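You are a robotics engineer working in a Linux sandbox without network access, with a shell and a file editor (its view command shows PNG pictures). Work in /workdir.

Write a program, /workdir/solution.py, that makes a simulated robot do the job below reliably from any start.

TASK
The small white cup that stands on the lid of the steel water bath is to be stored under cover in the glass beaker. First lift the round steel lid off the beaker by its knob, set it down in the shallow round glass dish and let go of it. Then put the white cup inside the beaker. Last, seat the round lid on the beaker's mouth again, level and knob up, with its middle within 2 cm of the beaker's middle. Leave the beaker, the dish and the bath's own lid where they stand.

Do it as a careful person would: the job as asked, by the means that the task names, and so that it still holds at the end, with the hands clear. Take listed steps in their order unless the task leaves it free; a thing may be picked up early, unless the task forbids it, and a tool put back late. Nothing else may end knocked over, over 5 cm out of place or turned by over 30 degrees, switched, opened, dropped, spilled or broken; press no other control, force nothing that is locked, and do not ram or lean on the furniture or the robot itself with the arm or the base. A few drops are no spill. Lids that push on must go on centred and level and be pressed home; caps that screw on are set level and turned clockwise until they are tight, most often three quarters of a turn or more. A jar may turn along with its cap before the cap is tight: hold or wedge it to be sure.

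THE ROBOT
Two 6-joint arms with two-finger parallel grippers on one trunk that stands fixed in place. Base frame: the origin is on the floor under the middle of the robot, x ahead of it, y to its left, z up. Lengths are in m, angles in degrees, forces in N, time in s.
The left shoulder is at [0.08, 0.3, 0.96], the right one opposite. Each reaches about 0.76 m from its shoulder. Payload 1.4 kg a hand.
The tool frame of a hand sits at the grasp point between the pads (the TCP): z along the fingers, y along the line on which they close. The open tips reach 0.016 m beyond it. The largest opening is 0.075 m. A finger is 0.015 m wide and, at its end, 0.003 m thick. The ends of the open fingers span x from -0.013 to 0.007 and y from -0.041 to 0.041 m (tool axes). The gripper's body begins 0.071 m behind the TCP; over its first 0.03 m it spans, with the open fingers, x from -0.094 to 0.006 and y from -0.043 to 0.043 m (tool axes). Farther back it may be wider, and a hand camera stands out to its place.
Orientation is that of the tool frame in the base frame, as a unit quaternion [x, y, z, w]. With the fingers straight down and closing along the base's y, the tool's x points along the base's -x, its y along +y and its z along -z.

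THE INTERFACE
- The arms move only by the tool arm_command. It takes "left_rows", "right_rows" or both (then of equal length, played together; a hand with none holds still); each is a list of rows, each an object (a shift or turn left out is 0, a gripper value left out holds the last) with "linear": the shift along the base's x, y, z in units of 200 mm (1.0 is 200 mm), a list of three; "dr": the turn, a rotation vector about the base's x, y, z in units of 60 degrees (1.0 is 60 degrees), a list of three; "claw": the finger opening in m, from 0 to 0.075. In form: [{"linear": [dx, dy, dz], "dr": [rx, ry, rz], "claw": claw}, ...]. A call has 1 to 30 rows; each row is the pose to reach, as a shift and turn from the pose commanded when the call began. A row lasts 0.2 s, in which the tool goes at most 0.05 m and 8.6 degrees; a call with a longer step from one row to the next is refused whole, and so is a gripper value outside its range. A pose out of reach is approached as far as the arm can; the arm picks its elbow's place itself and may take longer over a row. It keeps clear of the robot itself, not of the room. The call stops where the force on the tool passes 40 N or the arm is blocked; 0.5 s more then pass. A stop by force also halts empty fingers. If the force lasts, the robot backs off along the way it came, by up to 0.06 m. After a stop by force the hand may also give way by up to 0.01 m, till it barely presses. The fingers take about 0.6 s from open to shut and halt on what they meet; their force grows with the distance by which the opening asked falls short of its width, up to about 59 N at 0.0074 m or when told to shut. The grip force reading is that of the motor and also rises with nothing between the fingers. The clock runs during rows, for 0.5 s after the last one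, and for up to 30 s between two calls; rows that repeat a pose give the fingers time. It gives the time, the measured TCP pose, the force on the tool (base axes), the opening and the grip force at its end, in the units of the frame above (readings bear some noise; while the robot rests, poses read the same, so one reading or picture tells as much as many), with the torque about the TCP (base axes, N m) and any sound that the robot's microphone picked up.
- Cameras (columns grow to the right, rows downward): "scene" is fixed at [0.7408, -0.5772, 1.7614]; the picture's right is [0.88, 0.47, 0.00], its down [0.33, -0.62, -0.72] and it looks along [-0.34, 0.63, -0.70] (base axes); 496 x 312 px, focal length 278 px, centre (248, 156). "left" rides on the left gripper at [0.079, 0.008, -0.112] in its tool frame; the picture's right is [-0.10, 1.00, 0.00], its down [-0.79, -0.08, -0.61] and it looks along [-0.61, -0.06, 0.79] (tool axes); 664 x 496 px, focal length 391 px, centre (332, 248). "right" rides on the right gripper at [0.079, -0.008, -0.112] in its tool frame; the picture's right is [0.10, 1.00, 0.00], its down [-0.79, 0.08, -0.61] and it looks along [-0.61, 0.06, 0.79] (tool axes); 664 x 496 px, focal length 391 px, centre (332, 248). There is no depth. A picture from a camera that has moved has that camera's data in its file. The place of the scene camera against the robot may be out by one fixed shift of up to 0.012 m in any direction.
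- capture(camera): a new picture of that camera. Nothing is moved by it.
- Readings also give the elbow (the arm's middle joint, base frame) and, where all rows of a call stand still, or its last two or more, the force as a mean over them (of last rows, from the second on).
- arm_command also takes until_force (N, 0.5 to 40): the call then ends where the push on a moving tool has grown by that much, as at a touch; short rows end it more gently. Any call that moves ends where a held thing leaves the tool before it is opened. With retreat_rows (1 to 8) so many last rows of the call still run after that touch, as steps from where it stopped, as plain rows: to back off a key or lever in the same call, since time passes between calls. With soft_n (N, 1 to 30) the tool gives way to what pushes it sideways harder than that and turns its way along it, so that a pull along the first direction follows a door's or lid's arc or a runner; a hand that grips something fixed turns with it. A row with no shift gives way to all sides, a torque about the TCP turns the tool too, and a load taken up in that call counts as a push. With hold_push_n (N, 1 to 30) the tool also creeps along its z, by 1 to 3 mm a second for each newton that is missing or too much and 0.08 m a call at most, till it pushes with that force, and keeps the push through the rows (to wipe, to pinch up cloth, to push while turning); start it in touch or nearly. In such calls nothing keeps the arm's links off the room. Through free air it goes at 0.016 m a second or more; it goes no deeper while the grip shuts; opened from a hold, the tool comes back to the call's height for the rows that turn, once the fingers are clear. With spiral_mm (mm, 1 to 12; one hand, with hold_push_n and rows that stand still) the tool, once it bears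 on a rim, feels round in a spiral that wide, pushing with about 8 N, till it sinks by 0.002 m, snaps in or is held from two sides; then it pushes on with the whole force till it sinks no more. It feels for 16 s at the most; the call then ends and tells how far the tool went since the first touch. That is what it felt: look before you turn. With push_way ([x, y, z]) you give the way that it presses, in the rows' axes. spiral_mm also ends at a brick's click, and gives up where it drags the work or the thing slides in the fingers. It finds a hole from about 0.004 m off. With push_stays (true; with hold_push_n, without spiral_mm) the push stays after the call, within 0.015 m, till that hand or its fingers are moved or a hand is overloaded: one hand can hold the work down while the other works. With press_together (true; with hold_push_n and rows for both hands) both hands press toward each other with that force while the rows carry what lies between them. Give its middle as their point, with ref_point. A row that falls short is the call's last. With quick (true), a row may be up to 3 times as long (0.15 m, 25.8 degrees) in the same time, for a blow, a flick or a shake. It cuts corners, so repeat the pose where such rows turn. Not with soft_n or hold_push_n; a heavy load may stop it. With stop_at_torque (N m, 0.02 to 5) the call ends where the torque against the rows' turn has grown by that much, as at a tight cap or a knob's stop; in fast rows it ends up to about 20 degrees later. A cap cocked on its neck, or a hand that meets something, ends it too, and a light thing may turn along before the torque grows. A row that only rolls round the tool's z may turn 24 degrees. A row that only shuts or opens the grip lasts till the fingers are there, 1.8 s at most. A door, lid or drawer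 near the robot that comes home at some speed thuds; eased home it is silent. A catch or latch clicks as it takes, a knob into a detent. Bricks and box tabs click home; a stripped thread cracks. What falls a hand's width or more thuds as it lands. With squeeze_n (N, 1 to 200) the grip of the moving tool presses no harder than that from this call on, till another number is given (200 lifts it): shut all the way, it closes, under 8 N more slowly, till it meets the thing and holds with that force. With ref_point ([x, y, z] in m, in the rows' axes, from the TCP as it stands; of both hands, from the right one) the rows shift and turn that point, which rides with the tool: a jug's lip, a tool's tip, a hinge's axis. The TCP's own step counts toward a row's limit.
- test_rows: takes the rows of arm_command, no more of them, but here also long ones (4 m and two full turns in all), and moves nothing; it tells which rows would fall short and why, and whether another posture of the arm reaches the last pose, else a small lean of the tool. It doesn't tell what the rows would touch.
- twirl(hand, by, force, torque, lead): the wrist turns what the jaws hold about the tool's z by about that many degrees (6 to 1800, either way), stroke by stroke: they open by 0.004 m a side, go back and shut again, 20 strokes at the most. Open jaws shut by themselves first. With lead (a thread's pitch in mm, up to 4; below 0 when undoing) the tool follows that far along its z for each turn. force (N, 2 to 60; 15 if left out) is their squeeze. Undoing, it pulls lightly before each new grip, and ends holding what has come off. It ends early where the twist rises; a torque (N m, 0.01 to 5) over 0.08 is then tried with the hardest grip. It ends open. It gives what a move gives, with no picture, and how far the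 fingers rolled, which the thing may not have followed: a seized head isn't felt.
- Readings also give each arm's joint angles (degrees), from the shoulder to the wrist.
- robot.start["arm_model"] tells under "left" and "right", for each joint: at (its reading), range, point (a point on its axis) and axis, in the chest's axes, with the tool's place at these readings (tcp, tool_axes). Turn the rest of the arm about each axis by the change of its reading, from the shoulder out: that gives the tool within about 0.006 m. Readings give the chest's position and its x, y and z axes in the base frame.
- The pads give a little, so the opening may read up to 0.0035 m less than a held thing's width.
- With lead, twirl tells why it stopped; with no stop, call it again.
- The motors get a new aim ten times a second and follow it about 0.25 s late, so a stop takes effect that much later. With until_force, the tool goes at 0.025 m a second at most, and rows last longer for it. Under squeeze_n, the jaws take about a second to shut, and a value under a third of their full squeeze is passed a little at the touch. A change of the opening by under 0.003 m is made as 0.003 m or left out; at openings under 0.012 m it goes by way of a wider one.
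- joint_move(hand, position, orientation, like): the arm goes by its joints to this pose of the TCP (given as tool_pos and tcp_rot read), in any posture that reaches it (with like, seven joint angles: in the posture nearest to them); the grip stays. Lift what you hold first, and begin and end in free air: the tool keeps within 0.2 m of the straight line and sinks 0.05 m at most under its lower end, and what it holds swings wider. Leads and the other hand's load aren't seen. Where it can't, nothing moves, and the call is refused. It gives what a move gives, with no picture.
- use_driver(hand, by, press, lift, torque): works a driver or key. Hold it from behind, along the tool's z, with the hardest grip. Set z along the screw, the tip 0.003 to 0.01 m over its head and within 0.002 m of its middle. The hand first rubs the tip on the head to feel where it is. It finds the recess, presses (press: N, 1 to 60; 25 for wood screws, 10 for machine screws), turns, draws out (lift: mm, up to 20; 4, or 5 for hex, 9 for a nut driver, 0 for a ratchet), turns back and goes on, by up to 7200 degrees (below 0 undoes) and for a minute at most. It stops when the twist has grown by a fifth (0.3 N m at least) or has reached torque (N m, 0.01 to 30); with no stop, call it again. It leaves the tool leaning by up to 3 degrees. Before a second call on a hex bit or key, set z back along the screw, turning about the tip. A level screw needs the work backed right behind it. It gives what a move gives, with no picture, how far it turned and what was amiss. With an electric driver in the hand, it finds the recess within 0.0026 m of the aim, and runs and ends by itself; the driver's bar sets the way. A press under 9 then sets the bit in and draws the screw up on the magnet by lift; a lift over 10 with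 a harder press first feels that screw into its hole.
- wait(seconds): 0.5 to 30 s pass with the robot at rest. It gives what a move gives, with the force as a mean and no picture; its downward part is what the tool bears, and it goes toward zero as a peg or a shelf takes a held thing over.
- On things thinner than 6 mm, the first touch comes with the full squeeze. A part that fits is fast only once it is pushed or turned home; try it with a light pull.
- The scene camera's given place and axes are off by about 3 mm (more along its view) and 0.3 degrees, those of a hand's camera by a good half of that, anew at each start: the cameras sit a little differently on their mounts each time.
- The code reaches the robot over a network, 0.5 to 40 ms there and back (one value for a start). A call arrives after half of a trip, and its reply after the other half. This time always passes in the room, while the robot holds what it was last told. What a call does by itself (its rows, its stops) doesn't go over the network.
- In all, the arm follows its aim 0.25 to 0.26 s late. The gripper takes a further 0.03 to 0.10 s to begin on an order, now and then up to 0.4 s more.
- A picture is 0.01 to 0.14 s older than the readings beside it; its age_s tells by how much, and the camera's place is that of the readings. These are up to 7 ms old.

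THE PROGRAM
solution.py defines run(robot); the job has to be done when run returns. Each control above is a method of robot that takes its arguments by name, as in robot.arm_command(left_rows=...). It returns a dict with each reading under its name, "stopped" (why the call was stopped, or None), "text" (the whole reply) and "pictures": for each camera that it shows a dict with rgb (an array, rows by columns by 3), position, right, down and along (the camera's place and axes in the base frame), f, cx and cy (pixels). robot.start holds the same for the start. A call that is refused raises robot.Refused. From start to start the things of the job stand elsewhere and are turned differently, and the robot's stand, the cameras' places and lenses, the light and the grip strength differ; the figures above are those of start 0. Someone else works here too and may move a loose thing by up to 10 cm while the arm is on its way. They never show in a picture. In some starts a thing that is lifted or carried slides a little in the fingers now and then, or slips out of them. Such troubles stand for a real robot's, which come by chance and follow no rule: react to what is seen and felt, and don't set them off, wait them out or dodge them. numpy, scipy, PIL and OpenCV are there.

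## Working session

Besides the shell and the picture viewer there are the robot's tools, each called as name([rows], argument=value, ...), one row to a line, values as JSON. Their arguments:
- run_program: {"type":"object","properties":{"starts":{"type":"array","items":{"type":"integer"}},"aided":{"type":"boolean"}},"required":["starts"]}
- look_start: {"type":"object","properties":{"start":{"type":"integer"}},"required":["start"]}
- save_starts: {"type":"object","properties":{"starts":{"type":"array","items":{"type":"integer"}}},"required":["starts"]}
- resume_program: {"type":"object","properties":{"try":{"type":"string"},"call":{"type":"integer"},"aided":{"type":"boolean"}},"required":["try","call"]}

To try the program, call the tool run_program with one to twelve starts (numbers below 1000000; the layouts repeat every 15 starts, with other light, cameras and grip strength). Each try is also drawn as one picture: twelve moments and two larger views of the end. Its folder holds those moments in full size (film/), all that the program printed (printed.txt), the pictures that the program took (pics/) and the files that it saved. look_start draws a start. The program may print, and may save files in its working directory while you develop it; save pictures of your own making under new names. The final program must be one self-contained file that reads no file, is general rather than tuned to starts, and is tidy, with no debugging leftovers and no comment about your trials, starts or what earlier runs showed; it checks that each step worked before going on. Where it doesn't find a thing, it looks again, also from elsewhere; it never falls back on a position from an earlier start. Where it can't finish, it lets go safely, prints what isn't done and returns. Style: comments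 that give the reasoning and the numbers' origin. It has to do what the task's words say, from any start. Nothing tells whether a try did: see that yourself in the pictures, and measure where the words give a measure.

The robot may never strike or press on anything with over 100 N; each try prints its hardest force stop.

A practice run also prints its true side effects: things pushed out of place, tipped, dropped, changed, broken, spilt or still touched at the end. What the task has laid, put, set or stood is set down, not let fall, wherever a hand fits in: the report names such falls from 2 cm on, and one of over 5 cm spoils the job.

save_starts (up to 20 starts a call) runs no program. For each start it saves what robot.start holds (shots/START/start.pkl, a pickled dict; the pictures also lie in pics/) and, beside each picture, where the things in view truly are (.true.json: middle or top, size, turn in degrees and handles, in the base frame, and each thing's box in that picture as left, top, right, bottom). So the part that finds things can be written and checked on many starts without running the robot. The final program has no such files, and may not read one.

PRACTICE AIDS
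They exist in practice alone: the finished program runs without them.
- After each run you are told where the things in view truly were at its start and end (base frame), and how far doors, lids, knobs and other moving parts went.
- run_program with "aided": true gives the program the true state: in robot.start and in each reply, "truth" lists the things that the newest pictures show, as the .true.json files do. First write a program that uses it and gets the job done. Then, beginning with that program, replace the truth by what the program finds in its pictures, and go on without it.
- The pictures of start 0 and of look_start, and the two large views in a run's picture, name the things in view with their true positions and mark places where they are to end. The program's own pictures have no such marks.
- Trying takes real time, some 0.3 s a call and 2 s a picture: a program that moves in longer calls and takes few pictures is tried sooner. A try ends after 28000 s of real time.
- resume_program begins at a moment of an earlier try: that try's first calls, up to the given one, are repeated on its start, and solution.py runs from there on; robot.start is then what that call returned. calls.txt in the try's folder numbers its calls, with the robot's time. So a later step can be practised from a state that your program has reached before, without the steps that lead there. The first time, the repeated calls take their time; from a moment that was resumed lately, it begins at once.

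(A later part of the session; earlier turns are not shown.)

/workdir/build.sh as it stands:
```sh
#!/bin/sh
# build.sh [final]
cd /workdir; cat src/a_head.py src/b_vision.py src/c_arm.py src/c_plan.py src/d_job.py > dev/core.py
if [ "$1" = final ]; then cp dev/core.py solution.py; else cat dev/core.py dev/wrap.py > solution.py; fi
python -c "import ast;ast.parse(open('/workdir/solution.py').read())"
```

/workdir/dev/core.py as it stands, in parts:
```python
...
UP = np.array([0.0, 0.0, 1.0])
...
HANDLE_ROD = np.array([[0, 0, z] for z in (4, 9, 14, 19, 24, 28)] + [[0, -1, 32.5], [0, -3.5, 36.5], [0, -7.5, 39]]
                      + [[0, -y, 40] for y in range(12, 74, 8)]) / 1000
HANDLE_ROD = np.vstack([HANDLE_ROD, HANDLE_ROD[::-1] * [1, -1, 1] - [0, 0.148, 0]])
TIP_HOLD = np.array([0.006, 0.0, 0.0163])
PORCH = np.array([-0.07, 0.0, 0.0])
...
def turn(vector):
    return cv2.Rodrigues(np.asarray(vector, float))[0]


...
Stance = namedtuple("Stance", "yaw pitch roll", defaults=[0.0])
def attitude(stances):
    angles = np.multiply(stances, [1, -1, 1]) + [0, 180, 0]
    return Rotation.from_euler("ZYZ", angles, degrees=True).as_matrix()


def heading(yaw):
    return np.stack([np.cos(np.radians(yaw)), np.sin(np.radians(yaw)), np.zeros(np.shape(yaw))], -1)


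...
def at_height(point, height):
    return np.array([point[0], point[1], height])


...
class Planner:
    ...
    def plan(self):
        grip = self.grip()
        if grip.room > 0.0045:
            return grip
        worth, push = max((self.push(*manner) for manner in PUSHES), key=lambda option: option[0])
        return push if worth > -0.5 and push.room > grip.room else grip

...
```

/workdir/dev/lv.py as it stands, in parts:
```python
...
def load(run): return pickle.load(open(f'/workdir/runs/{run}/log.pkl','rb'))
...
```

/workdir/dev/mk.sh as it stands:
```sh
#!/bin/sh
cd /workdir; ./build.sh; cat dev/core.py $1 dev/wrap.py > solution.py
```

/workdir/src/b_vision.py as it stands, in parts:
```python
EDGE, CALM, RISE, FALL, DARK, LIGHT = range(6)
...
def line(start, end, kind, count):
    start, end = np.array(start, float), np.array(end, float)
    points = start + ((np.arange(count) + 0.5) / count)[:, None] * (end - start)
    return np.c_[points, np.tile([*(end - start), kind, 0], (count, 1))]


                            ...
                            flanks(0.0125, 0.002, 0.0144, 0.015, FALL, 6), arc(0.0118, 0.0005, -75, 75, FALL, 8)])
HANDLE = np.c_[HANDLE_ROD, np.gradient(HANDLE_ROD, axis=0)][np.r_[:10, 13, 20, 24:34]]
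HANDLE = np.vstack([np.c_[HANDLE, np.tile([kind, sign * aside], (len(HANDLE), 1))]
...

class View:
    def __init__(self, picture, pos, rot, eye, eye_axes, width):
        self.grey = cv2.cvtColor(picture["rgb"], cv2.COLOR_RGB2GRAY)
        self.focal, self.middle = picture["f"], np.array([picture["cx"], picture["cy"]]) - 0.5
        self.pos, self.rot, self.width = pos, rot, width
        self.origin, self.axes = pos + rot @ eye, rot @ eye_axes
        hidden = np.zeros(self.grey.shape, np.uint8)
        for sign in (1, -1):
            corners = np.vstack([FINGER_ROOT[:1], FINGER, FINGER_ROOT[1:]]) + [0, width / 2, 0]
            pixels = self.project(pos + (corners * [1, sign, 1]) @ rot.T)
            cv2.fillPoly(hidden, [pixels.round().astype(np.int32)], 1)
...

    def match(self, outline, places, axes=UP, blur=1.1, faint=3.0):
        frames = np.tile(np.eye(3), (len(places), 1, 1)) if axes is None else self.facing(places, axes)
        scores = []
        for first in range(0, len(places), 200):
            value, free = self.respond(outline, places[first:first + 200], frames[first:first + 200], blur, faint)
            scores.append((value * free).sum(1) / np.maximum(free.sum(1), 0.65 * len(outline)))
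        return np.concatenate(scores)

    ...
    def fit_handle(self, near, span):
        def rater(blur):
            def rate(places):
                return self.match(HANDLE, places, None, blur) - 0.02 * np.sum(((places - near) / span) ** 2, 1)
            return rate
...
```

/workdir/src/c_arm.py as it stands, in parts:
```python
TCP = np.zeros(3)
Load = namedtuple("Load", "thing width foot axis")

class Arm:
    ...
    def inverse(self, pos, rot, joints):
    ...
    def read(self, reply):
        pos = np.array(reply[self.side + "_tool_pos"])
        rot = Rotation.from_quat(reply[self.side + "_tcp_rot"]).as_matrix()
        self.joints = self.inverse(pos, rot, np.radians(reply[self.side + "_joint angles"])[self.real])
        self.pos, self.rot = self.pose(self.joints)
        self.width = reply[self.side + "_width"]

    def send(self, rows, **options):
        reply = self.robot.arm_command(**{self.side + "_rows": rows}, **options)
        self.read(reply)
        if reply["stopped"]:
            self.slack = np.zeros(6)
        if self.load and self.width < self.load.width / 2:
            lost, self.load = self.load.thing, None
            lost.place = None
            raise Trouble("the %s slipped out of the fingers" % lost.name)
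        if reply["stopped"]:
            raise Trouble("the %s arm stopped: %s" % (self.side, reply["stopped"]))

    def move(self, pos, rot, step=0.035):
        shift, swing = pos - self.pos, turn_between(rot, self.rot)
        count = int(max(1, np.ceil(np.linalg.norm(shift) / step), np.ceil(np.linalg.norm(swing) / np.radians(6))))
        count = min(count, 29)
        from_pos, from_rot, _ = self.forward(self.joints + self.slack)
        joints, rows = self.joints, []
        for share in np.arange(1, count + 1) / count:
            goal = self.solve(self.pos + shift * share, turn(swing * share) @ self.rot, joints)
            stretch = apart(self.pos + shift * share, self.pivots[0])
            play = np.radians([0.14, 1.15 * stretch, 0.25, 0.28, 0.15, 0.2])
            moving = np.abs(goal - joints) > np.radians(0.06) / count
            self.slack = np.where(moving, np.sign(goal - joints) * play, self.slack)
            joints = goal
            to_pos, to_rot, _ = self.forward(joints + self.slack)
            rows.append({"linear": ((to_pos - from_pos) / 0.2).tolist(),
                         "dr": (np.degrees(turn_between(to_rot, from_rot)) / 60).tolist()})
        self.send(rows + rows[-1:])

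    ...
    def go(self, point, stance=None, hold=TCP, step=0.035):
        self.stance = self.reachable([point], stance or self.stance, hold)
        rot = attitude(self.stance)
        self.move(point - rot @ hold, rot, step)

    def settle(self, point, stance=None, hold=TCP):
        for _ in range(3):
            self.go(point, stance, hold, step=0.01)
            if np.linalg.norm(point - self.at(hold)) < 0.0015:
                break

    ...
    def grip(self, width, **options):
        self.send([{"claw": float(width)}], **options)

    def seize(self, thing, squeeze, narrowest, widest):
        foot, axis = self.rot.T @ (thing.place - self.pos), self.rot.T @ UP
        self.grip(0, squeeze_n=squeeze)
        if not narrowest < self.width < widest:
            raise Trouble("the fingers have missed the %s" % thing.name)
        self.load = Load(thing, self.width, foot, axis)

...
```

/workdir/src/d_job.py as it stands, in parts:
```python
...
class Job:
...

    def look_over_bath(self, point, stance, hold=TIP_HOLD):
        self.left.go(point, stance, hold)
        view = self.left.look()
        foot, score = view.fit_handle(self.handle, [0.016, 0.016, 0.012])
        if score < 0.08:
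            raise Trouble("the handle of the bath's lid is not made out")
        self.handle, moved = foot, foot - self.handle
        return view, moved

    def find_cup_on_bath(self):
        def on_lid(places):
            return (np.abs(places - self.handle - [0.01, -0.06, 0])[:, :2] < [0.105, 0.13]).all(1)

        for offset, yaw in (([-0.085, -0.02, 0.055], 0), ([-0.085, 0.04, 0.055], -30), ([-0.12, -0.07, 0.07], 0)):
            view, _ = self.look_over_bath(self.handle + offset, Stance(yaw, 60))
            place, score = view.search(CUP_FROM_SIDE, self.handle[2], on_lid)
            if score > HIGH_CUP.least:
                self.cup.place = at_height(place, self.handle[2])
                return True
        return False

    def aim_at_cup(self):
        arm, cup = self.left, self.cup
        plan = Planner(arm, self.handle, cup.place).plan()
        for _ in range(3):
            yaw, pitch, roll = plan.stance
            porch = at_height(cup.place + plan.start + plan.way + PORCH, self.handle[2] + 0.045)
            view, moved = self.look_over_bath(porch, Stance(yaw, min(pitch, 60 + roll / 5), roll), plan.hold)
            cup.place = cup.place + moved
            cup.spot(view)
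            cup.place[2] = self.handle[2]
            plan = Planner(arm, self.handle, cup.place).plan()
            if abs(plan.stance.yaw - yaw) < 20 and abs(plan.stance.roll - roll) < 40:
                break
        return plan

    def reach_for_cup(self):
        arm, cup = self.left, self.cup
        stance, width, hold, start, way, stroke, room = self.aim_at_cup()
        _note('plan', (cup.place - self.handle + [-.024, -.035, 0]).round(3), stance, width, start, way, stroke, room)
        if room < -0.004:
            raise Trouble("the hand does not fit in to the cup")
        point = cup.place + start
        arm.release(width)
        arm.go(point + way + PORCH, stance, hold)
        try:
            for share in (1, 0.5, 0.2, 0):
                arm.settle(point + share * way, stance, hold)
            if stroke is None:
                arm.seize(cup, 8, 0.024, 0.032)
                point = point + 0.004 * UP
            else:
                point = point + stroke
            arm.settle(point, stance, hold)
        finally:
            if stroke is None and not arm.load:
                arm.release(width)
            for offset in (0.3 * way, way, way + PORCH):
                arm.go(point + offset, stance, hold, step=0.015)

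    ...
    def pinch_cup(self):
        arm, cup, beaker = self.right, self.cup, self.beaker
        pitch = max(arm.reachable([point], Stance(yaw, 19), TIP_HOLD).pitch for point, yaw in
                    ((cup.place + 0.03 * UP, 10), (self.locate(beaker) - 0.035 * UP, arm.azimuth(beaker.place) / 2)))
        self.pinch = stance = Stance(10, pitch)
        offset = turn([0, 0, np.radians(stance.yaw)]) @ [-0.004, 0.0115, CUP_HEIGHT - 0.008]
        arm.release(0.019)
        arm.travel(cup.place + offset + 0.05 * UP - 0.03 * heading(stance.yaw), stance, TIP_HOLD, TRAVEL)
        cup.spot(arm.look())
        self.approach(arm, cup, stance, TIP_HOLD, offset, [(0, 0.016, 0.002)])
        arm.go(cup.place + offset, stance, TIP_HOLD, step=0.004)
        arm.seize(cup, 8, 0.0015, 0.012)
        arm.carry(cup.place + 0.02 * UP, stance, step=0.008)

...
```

```bash
cd /workdir && python - <<'E'
s=open('src/b_vision.py').read()
i=s.index("HANDLE = np.c_["); j=s.index("\n\nclass View")
s=s[:i]+'''HANDLE = np.c_[HANDLE_ROD, np.gradient(HANDLE_ROD, axis=0)][np.r_[:10, 13, 20, 24:34, :3, 31:34]]
HANDLE = np.vstack([np.c_[HANDLE, np.tile([kind, sign * aside], (len(HANDLE), 1))]
                    for kind, aside in ((EDGE, 0.0038), (CALM, 0.0065)) for sign in (1, -1)]
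                   + [line([-0.003, y - 0.0025, 0], [-0.003, y + 0.0025, 0], EDGE, 5) for y in HANDLE_ROD[[0, -1], 1]])
'''+s[j:]
s=s.replace("def match(self, outline, places, axes=UP, blur=1.1, faint=3.0):","def match(self, outline, places, axes=UP, blur=1.1, faint=3.0, least_seen=0.65):")
s=s.replace("0.65 * len(outline)))","least_seen * len(outline)))")
s=s.replace("return self.match(HANDLE, places, None, blur) - 0.02 * np.sum(((places - near) / span) ** 2, 1)","return self.match(HANDLE, places, None, blur, 2.0, 1.0) - 0.02 * np.sum(((places - near) / span) ** 2, 1)")
open('src/b_vision.py','w').write(s)

s=open('src/c_arm.py').read()
s=s.replace('namedtuple("Load", "thing width foot axis")','namedtuple("Load", "thing least_width foot axis")')
s=s.replace("self.width < self.load.width / 2","self.width < self.load.least_width")
s=s.replace("def seize(self, thing, squeeze, narrowest, widest):","def seize(self, thing, squeeze, narrowest, widest, shut=0.0):")
s=s.replace("self.grip(0, squeeze_n=squeeze)","self.grip(shut, squeeze_n=squeeze)")
s=s.replace("Load(thing, self.width, foot, axis)","Load(thing, (self.width + 2 * shut) / 3, foot, axis)")
open('src/c_arm.py','w').write(s)

s=open('src/d_job.py').read()
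s=s.replace("def look_over_bath(self, point, stance, hold=TIP_HOLD):","def look_over_bath(self, point, stance, hold, doubt):")
s=s.replace("view.fit_handle(self.handle, [0.016, 0.016, 0.012])","view.fit_handle(self.handle, doubt)")
s=s.replace("self.look_over_bath(self.handle + offset, Stance(yaw, 60))","self.look_over_bath(self.handle + offset, Stance(yaw, 60), TIP_HOLD, [0.024, 0.016, 0.012])")
s=s.replace("""            porch = at_height(cup.place + plan.start + plan.way + PORCH, self.handle[2] + 0.045)
            view, moved = self.look_over_bath(porch, Stance(yaw, min(pitch, 60 + roll / 5), roll), plan.hold)
""","""            point = at_height(cup.place + plan.start - 0.085 * heading(yaw), self.handle[2] + 0.045)
            point[0] = min(point[0], self.handle[0] - 0.04)
            stance = Stance(yaw, min(pitch, 60 + roll / 5), roll)
            view, moved = self.look_over_bath(point, stance, plan.hold, [0.008] * 3)
""")
s=s.replace("""        arm.go(point + way + PORCH, stance, hold)
        try:""","""        try:""")
s=s.replace("CUP_HEIGHT - 0.008]","CUP_HEIGHT - 0.0065]")
s=s.replace("""        arm.go(cup.place + offset, stance, TIP_HOLD, step=0.004)
        arm.seize(cup, 8, 0.0015, 0.012)""","""        arm.go(cup.place + offset + 0.003 * UP, stance, TIP_HOLD, step=0.004)
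        arm.settle(cup.place + offset, stance, TIP_HOLD)
        arm.seize(cup, 8, 0.0036, 0.012, shut=0.003)""")
open('src/d_job.py','w').write(s)
E
./build.sh; python dev/lv.py 015_start8 56 100 -m | cut -c1-110
```

```text
58s #44 l to [458.1,373.8,1246.6] err [2.9,1.2,6.8] p61 w74.9 aim_at_cup
58s #45 handle 0.19 chg [-0.7,3.4,-1.3] err [0.1,3.6,0.2] true cup [0.0,0.0,0.0] 0
58s #45 track CUP_FRO 0.43 err [4.0,0.8,0.2] chg [5.7,-1.5,0.0]
58s #45 plan [0.004, -0.003, 0.0] Stance(yaw=np.int64(-27), pitch=np.int64(86), roll=np.int64(4)) 0.037 [0.002
61s #46 left claw 0.037 -> 0.0371 0.0
62s #47 l to [461.1,382.1,1285.3] err [-0.5,-1.0,0.1] p86 w37.1 fetch_cup
65s #48 l to [531.1,382.1,1285.3] err [1.1,-0.0,-1.0] p86 w37.1 reach_for_cup
67s #49 l to [571.2,361.6,1245.3] err [-0.7,-0.9,1.1] p86 w37.1 reach_for_cup
68s #50 l to [571.2,361.6,1245.3] err [0.9,1.5,-2.7] p86 w37.1 reach_for_cup
69s #51 l to [571.2,361.6,1245.3] err [-0.0,-1.6,-0.2] p86 w37.1 reach_for_cup
70s #52 l to [595.3,349.4,1221.3] err [-1.0,0.6,2.2] p86 w37.1 reach_for_cup
71s #53 l to [595.3,349.4,1221.3] err [0.8,-1.3,0.3] p86 w37.1 reach_for_cup
72s #54 l to [595.3,349.4,1221.3] err [-0.3,0.5,-5.5] p86 w37.1 reach_for_cup
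73s #55 l to [611.3,341.2,1205.3] err [-1.8,0.3,4.3] p86 w37.1 reach_for_cup
74s #56 l to [611.3,341.2,1205.3] err [1.0,0.3,-0.1] p86 w37.1 reach_for_cup
76s #57 left claw 0.0 -> 0.0294 6.7
77s #58 l to [611.3,341.2,1209.3] err [-0.1,0.5,-3.2] p86 w29.4 reach_for_cup
78s #59 l to [611.3,341.2,1209.3] err [-0.2,-0.6,0.8] p86 w29.4 reach_for_cup
79s #60 l to [587.3,353.5,1233.3] err [0.3,1.1,2.5] p86 w29.4 fetch_cup
81s #61 l to [531.1,382.1,1289.3] err [1.2,-1.0,-0.4] p86 w29.4 fetch_cup
83s #62 l to [461.1,382.1,1289.3] err [-2.4,-0.7,3.8] p86 w29.4 fetch_cup
84s #63 l to [433.4,381.3,1293.1] err [0.7,-0.6,0.1] p86 w29.4 set_cup_down
88s #64 l to [402.8,-15.6,1038.0] err [-0.8,-0.3,-3.3] p86 w29.4 set_cup_down
89s #65 l to [402.8,-15.6,933.0] err [-0.5,2.8,2.9] p86 w29.4 set_cup_down
91s #66 l to [402.8,-15.6,916.0] err [2.3,-2.1,2.9] p86 w29.4 set_cup_down
92s #67 left claw 0.05 -> 0.0504 0.2
94s #68 l to [376.5,-7.6,1018.6] err [-0.5,1.4,-2.0] p86 w50.4 fetch_cup
97s #69 l to [270.0,300.0,1150.0] err [-0.2,0.7,-2.9] p45 w50.4 stow_cup
98s #70 right claw 0.019 -> 0.0199 0.0
99s #71 r to [545.6,-314.8,1071.9] err [2.1,0.4,6.0] p33 w19.9 pinch_cup
```

```bash
cd /workdir && cat > dev/hyst.py <<'E'
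import sys,glob; runs=sys.argv[1:]; sys.argv=sys.argv[:1]
exec(open('/workdir/dev/lv.py').read().split("if __name__")[0])
def series(run,side):
    L=load(run)
    class R: start=L[0][1]
    a=Arm(R,side); cp,cr=a.pos.copy(),a.rot.copy(); out=[]; qc=a.joints
    for e in L:
        if e[0]=='call' and e[2]=='arm_command' and side+'_rows' in e[3]:
            rows=e[3][side+'_rows']; q0=a.joints; a.read(e[4])
            if 'linear' not in rows[-1]: continue
            qs=[]
            for r in rows:
                qc=a.inverse(cp+np.array(r['linear'])*.2,turn(np.radians(60*np.array(r['dr'])))@cr,qc); qs.append(qc)
            cp=cp+np.array(r['linear'])*.2; cr=turn(np.radians(60*np.array(r['dr'])))@cr
            if e[4]['stopped']: break
            out.append(dict(n=e[1],q0=np.degrees(q0),q=np.degrees(a.joints),qc=np.degrees(qc),qs=np.degrees(qs),pos=a.pos.copy()))
    return out
if __name__=='__main__':
    np.set_printoptions(precision=2,linewidth=200)
    S=series(runs[0],runs[1])
    for p,s in zip(S,S[1:]):
        if int(runs[2])<=s['n']<=int(runs[3]): print(s['n'],len(s['qs']),' | '.join('%6.2f %6.2f %5.2f'%(s['qc'][j]-p['qc'][j],s['q'][j]-s['q0'][j],s['qc'][j]-s['q'][j]) for j in range(4)))
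E
python dev/hyst.py 015_start8 left 44 68; echo; python dev/hyst.py 015_start41 left 44 80
```

```text
44 6 -25.77 -25.44 -0.06 |   0.81   1.70  1.02 |  -2.49  -4.70 -1.35 |  10.05   9.92  1.05
47 6  -7.20  -7.21 -0.12 | -23.94 -22.78 -0.20 |  48.95  47.96 -0.20 | -56.07 -55.26  0.12
48 9   5.71   5.41  0.18 |  15.40  14.79  0.41 | -16.29 -16.11 -0.38 |   1.26   0.86  0.52
49 7   5.15   5.22  0.11 |   1.98   2.17  0.22 |   8.27   6.79  1.11 | -11.09  -9.30 -1.27
50 2  -0.36  -0.22 -0.03 |  -1.36  -0.17 -0.97 |   0.88   1.56  0.43 |  -1.20  -1.90 -0.57
51 2   0.42   0.35  0.04 |  -0.01  -0.31 -0.67 |  -1.16  -0.03 -0.70 |   1.26   0.09  0.59
52 5   2.51   2.31  0.24 |   4.14   2.99  0.48 |   2.29   1.31  0.29 |  -5.27  -4.44 -0.23
53 2   0.18   0.37  0.05 |   0.02   0.06  0.43 |   0.37   0.41  0.24 |  -0.23  -0.55  0.09
54 2  -0.47  -0.16 -0.26 |  -0.04  -0.04  0.44 |  -0.06   0.33 -0.15 |   0.88   1.08 -0.11
55 4   1.92   1.49  0.17 |   2.25   1.85  0.84 |   0.45   0.49 -0.19 |  -4.51  -4.29 -0.32
56 2   0.14   0.18  0.14 |   0.40   0.65  0.59 |  -0.59  -0.46 -0.32 |   0.92   0.57  0.03
58 2  -0.00  -0.08  0.24 |  -1.38  -0.31 -0.60 |  -0.93   0.12 -1.38 |   0.95   0.09  1.02
59 2   0.07   0.10  0.21 |   1.44   0.27  0.58 |  -1.00  -1.39 -1.00 |   0.84   1.22  0.64
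60 4  -2.84  -2.55 -0.08 |  -4.39  -3.28 -0.54 |  -1.30  -1.46 -0.83 |   4.57   4.54  0.67
61 7  -6.95  -6.65 -0.38 |  -3.64  -3.64 -0.54 |  -9.28  -9.45 -0.66 |  14.10  14.49  0.27
62 6  -5.82  -5.99 -0.22 | -14.42 -14.68 -0.28 |  16.59  15.66  0.27 |  -1.00  -0.86  0.13
63 2  -2.47  -2.31 -0.38 |  -4.23  -4.46 -0.05 |   3.28   3.76 -0.21 |   2.06   1.24  0.95
64 15  86.04  85.63  0.03 |  10.51  10.16  0.30 |  51.77  51.90 -0.34 | -65.22 -64.05 -0.22
65 4   0.15  -0.04  0.23 |  18.11  17.24  1.16 |   9.30   9.16 -0.21 | -27.46 -26.98 -0.70
66 7   0.19   0.22  0.21 |   4.81   5.47  0.50 |  -0.60  -0.60 -0.21 |  -4.68  -6.06  0.67
68 7   2.93   2.82  0.23 | -25.74 -24.89 -0.29 |  -1.52  -1.45 -0.20 |  27.98  28.24  0.04

45 3   6.18   6.08  0.10 | -15.56 -15.43 -0.32 |  22.99  23.06  0.41 | -21.41 -20.99 -0.56
46 9   2.92   3.18 -0.16 |  14.78  13.54  0.91 | -11.64  -9.63 -1.60 |  -3.17  -3.87  0.15
47 2  -0.54  -0.35 -0.35 |   0.37   0.36  0.91 |  -1.50  -1.54 -1.56 |   1.25   0.23  1.16
48 2   0.37   0.23 -0.22 |  -0.04   0.21  0.67 |   0.61  -0.20 -0.75 |   0.43   1.00  0.60
49 6   3.28   3.00  0.06 |   5.05   5.44  0.27 |   1.42   0.55  0.12 |  -8.01  -6.69 -0.73
50 5   1.86   1.94 -0.02 |   3.59   3.45  0.41 |  -0.54   0.08 -0.49 |  -4.06  -4.28 -0.51
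51 4   0.87   0.86 -0.00 |   3.02   2.67  0.76 |  -1.25  -0.75 -0.99 |  -1.66  -2.03 -0.14
54 4  -1.74  -1.50 -0.23 |  -5.48  -4.66 -0.56 |   2.36   2.30  0.06 |   3.83   2.63  0.94
55 6  -4.45  -4.66 -0.01 |  -7.51  -7.69 -0.38 |  -1.47  -0.90 -0.51 |   9.74  10.19  0.49
56 6  -2.93  -2.72 -0.22 | -13.26 -12.97 -0.67 |  11.40   9.68  1.21 |   2.59   3.04  0.05
57 4  27.76  27.37  0.17 |  20.06  19.33  0.06 | -24.93 -23.85  0.14 |  11.75  11.66  0.13
59 5   2.98   2.92  0.22 | -13.37 -13.32  0.01 |   5.64   6.73 -0.96 |  16.12  15.10  1.15
61 6 -27.45 -27.34  0.11 |  -0.92  -1.60  0.69 |   0.10   0.08 -0.94 |  -0.88  -0.45  0.72
64 2   0.71   0.54  0.32 |   3.64   3.56  0.74 |  -6.75  -6.65 -0.98 |   3.22   3.14  0.76
65 9   2.41   2.57  0.15 |  16.56  16.59  0.71 | -18.14 -18.02 -1.11 |   1.27   1.24  0.79
66 6   2.69   2.28  0.57 |   2.16   3.29 -0.41 |   7.01   4.61  1.29 |  -9.81  -7.28 -1.74
67 2   0.43   0.48  0.51 |  -1.89  -2.09 -0.21 |   1.49   3.16 -0.38 |  -1.79  -3.13 -0.40
68 2  -0.36  -0.16  0.31 |   2.03   0.80  1.01 |  -2.15  -1.49 -1.04 |   1.91   1.07  0.43
69 5   1.64   1.66  0.30 |   3.51   3.99  0.54 |   0.16  -0.06 -0.82 |  -3.95  -3.56  0.04
70 2  -0.53  -0.26  0.03 |  -1.57  -0.31 -0.72 |   0.85  -0.23  0.26 |   0.66   0.81 -0.11
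71 4   1.05   0.92  0.16 |   3.31   3.20 -0.61 |  -0.61  -2.37  2.02 |  -3.24  -1.62 -1.72
72 2  -0.42  -0.30  0.05 |  -1.79  -1.85 -0.55 |   2.44   4.36  0.09 |  -0.89  -2.44 -0.17
73 2   0.44   0.30  0.19 |   2.03   0.53  0.95 |  -2.72  -1.24 -1.39 |   2.00   0.92  0.92
75 2  -0.53  -0.60  0.15 |   1.46   1.59  0.11 |  -3.70  -4.11  0.24 |   2.25   2.49  0.17
76 3  -0.80  -0.57 -0.07 |  -4.84  -4.10 -0.62 |   1.68   1.31  0.61 |   2.84   3.46 -0.45
77 6  -4.12  -4.18 -0.01 |  -6.79  -6.85 -0.57 |  -2.06  -1.68  0.23 |   7.48   7.13 -0.10
78 6  -2.28  -2.64  0.35 | -14.04 -15.36  0.75 |  14.46  16.25 -1.56 |   2.06   0.93  1.03
79 2   0.48   0.38  0.45 |   0.92   0.60  1.07 |  -0.95  -0.87 -1.64 |   0.32   0.72  0.62
80 13  65.03  65.33  0.14 |   7.44   7.74  0.78 |  51.75  51.39 -1.28 | -55.78 -54.86 -0.29
```

```bash
cd /workdir && python - <<'E'
s=open('src/c_arm.py').read()
s=s.replace("def move(self, pos, rot, step=0.035):","def move(self, pos, rot, step=0.035, trust=1.0):")
s=s.replace("self.slack = np.where(moving, np.sign(goal - joints) * play, self.slack)","self.slack = np.where(moving, np.sign(goal - joints) * play * trust + (1 - trust) * before, self.slack)")
s=s.replace("        joints, rows = self.joints, []\n","        joints, rows, before = self.joints, [], self.slack\n")
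open('src/c_arm.py','w').write(s)
E
cat > dev/x5.py <<'E'
def run(robot):
    job=Job(robot); rng=np.random.default_rng(0)
    for arm in (job.right,job.left): arm.go(np.array([min(arm.pos[0], 0.285), arm.pos[1], 1.03]))
    job.left.go(np.array([0.27, 0.3, 1.15]), Stance(0, 45))
    for arm,base,st in ((job.left,np.array([.56,.2,1.3]),Stance(-10,84,10)),(job.right,np.array([.37,-.2,1.08]),Stance(10,20))):
        if arm is job.left: arm.go(np.array([.33,.26,1.32]),Stance(0,70))
        arm.go(base,st); rot=attitude(arm.stance)
        E={}
        for k in range(36):
            trust=(1,.65,.35)[k%3]; p=base+rng.uniform(-.012,.012,3); e=[]
            arm.move(p,rot,.01); e.append(arm.pos-p)
            for i in range(3):
                if np.linalg.norm(e[-1])>.0015: arm.move(p,rot,.01,trust)
                e.append(arm.pos-p)
            E.setdefault(trust,[]).append(np.linalg.norm(e,axis=1)*1e3)
        for t,e in E.items(): print(arm.side,t,'rms',np.sqrt(np.mean(np.square(e),0)).round(1),'max',np.max(e,0).round(1))
E
dev/mk.sh dev/x5.py
```

```text
(no output)
```

run_program(starts=[8,41], aided=true)

```text
start 8: the program ran to its end; ended at 176 s after 164 calls; force stops 0; side effects: none; picture: runs/016_start8/film.png
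truly, at the start (base frame, m): plug middle [0.519, -0.132, 1.008], turned -120.0 degrees; petri dish middle [0.579, -0.313, 0.907], turned -53.0 degrees; small white cup middle [0.619, 0.335, 1.198], turned -90.0 degrees; lab beaker middle [0.52, -0.13, 0.947], turned -120.0 degrees; air pump middle [0.483, 0.504, 0.949], turned -15.0 degrees; air pump knob middle [0.468, 0.503, 1.004], turned to 0.0 degrees (shut 0.0, open 270.0)
truly, at the end (base frame, m): plug middle [0.519, -0.132, 1.008], turned -120.0 degrees; petri dish middle [0.579, -0.313, 0.907], turned -53.0 degrees; small white cup middle [0.619, 0.335, 1.198], turned -90.0 degrees; lab beaker middle [0.52, -0.13, 0.947], turned -120.0 degrees; steel bath lid middle [0.615, 0.16, 1.207], turned -90.0 degrees; rotameter valve middle [0.61, 0.403, 1.288], turned to 0.0 degrees (shut 0.0, open 270.0); warming bath return hose middle [0.723, 0.03, 1.283]; warming bath switch middle [0.802, 0.154, 1.231], turned to 10.0 degrees (shut -10.0, open 10.0); warming bath temperature knob middle [0.846, 0.156, 1.232], turned to 98.0 degrees (shut 0.0, open 270.0); upper boss thumb screw middle [0.702, 0.488, 1.369], turned to -0.0 degrees (shut 0.0, open 180.0); centre boss thumb screw middle [0.702, 0.488, 1.226], turned to -0.0 degrees (shut 0.0, open 180.0); upper boss wing screw middle [0.723, 0.485, 1.401], turned to 0.0 degrees (shut 0.0, open 180.0); centre boss wing screw middle [0.744, 0.503, 1.263], turned to 0.0 degrees (shut 0.0, open 180.0); lower boss wing screw middle [0.723, 0.485, 1.151], turned to 0.0 degrees (shut 0.0, open 180.0); lower boss thumb screw middle [0.702, 0.488, 1.114], turned to -0.0 degrees (shut 0.0, open 180.0); beige supply hose middle [0.75, 0.487, 1.125]
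truly, parts that move: air pump knob turns from 0 (shut) to 270 (open) degrees: 0 at the start, 0 to 0 on the way, 0 at the end; rotameter valve turns from 0 (shut) to 270 (open) degrees: 0 at the start, 0 to 0 on the way, 0 at the end; upper boss thumb screw turns from 0 (shut) to 180 (open) degrees: -0 at the start, -0 to -0 on the way, -0 at the end; warming bath switch turns from -10 (shut) to 10 (open) degrees: 10 at the start, 10 to 10 on the way, 10 at the end; warming bath temperature knob turns from 0 (shut) to 270 (open) degrees: 98 at the start, 98 to 98 on the way, 98 at the end; centre boss thumb screw turns from 0 (shut) to 180 (open) degrees: -0 at the start, -0 to -0 on the way, -0 at the end; upper boss wing screw turns from 0 (shut) to 180 (open) degrees: 0 at the start, 0 to 0 on the way, 0 at the end; centre boss wing screw turns from 0 (shut) to 180 (open) degrees: 0 at the start, 0 to 0 on the way, 0 at the end
left 1 rms [2.9 1.6 1.7 1.2] max [4.7 2.8 4.1 1.5]
left 0.65 rms [2.3 1.8 1.6 1.2] max [4.1 3.7 3.5 2.4]
left 0.35 rms [3.3 2.1 1.5 1.4] max [6.5 4.  2.5 2.6]
right 1 rms [1.8 1.6 1.2 1.1] max [3.5 3.3 1.8 1.3]
right 0.65 rms [2.  1.3 1.1 0.9] max [3.3 2.3 2.6 1.4]
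right 0.35 rms [1.8 1.7 1.2 1.1] max [2.9 3.3 2.7 2.1]

start 41: the program ran to its end; ended at 168 s after 153 calls; force stops 0; side effects: none; picture: runs/016_start41/film.png
truly, at the start (base frame, m): plug middle [0.419, -0.167, 1.008], turned 99.0 degrees; petri dish middle [0.433, -0.401, 0.907], turned 38.0 degrees; small white cup middle [0.569, 0.285, 1.198], turned -90.0 degrees; lab beaker middle [0.419, -0.169, 0.947], turned 99.0 degrees; air pump knob middle [0.418, 0.453, 1.004], turned to 0.0 degrees (shut 0.0, open 270.0); air pump middle [0.433, 0.454, 0.949], turned -15.0 degrees; steel bath lid middle [0.565, 0.11, 1.207], turned -90.0 degrees; rotameter valve middle [0.56, 0.353, 1.288], turned to 0.0 degrees (shut 0.0, open 270.0); lower boss thumb screw middle [0.652, 0.438, 1.114], turned to -0.0 degrees (shut 0.0, open 180.0); lower boss wing screw middle [0.673, 0.435, 1.151], turned to 0.0 degrees (shut 0.0, open 180.0); centre boss thumb screw middle [0.652, 0.438, 1.226], turned to -0.0 degrees (shut 0.0, open 180.0); beige supply hose middle [0.7, 0.437, 1.125]; outer rig lead middle [0.334, 0.647, 0.781]; beige pump hose middle [0.611, 0.587, 0.913]
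truly, at the end (base frame, m): plug middle [0.419, -0.167, 1.008], turned 99.0 degrees; petri dish middle [0.433, -0.401, 0.907], turned 38.0 degrees; small white cup middle [0.569, 0.285, 1.198], turned -90.0 degrees; lab beaker middle [0.419, -0.169, 0.947], turned 99.0 degrees; steel bath lid middle [0.565, 0.11, 1.207], turned -90.0 degrees; rotameter valve middle [0.56, 0.353, 1.288], turned to 0.0 degrees (shut 0.0, open 270.0); warming bath switch middle [0.752, 0.104, 1.231], turned to 10.0 degrees (shut -10.0, open 10.0); warming bath return hose middle [0.673, -0.02, 1.283]; warming bath temperature knob middle [0.796, 0.106, 1.232], turned to 98.0 degrees (shut 0.0, open 270.0); centre boss thumb screw middle [0.652, 0.438, 1.226], turned to -0.0 degrees (shut 0.0, open 180.0); centre boss wing screw middle [0.694, 0.453, 1.263], turned to 0.0 degrees (shut 0.0, open 180.0); lower boss wing screw middle [0.673, 0.435, 1.151], turned to 0.0 degrees (shut 0.0, open 180.0); lower boss thumb screw middle [0.652, 0.438, 1.114], turned to -0.0 degrees (shut 0.0, open 180.0); beige supply hose middle [0.7, 0.437, 1.125]; air drying tower middle [0.8, 0.467, 1.164], turned -90.0 degrees; air pump knob middle [0.418, 0.453, 1.004], turned to 0.0 degrees (shut 0.0, open 270.0)
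truly, parts that move: air pump knob turns from 0 (shut) to 270 (open) degrees: 0 at the start, 0 to 0 on the way, 0 at the end; rotameter valve turns from 0 (shut) to 270 (open) degrees: 0 at the start, 0 to 0 on the way, 0 at the end; lower boss thumb screw turns from 0 (shut) to 180 (open) degrees: -0 at the start, -0 to -0 on the way, -0 at the end; lower boss wing screw turns from 0 (shut) to 180 (open) degrees: 0 at the start, 0 to 0 on the way, 0 at the end; centre boss thumb screw turns from 0 (shut) to 180 (open) degrees: -0 at the start, -0 to -0 on the way, -0 at the end; centre boss wing screw turns from 0 (shut) to 180 (open) degrees: 0 at the start, 0 to 0 on the way, 0 at the end; warming bath switch turns from -10 (shut) to 10 (open) degrees: 10 at the start, 10 to 10 on the way, 10 at the end; warming bath temperature knob turns from 0 (shut) to 270 (open) degrees: 98 at the start, 98 to 98 on the way, 98 at the end
left 1 rms [4.6 1.5 1.1 1.1] max [8.8 3.7 1.5 1.5]
left 0.65 rms [2.4 2.1 1.8 2.4] max [4.  3.5 3.1 5.7]
left 0.35 rms [2.8 2.  2.  2.4] max [4.4 3.3 4.5 6. ]
right 1 rms [2.2 1.1 1.  1. ] max [4.5 1.7 1.3 1.3]
right 0.65 rms [1.8 1.1 1.1 1.1] max [3.4 1.5 1.5 1.5]
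right 0.35 rms [1.9 1.4 1.2 1. ] max [4.2 2.8 1.9 1.3]
```

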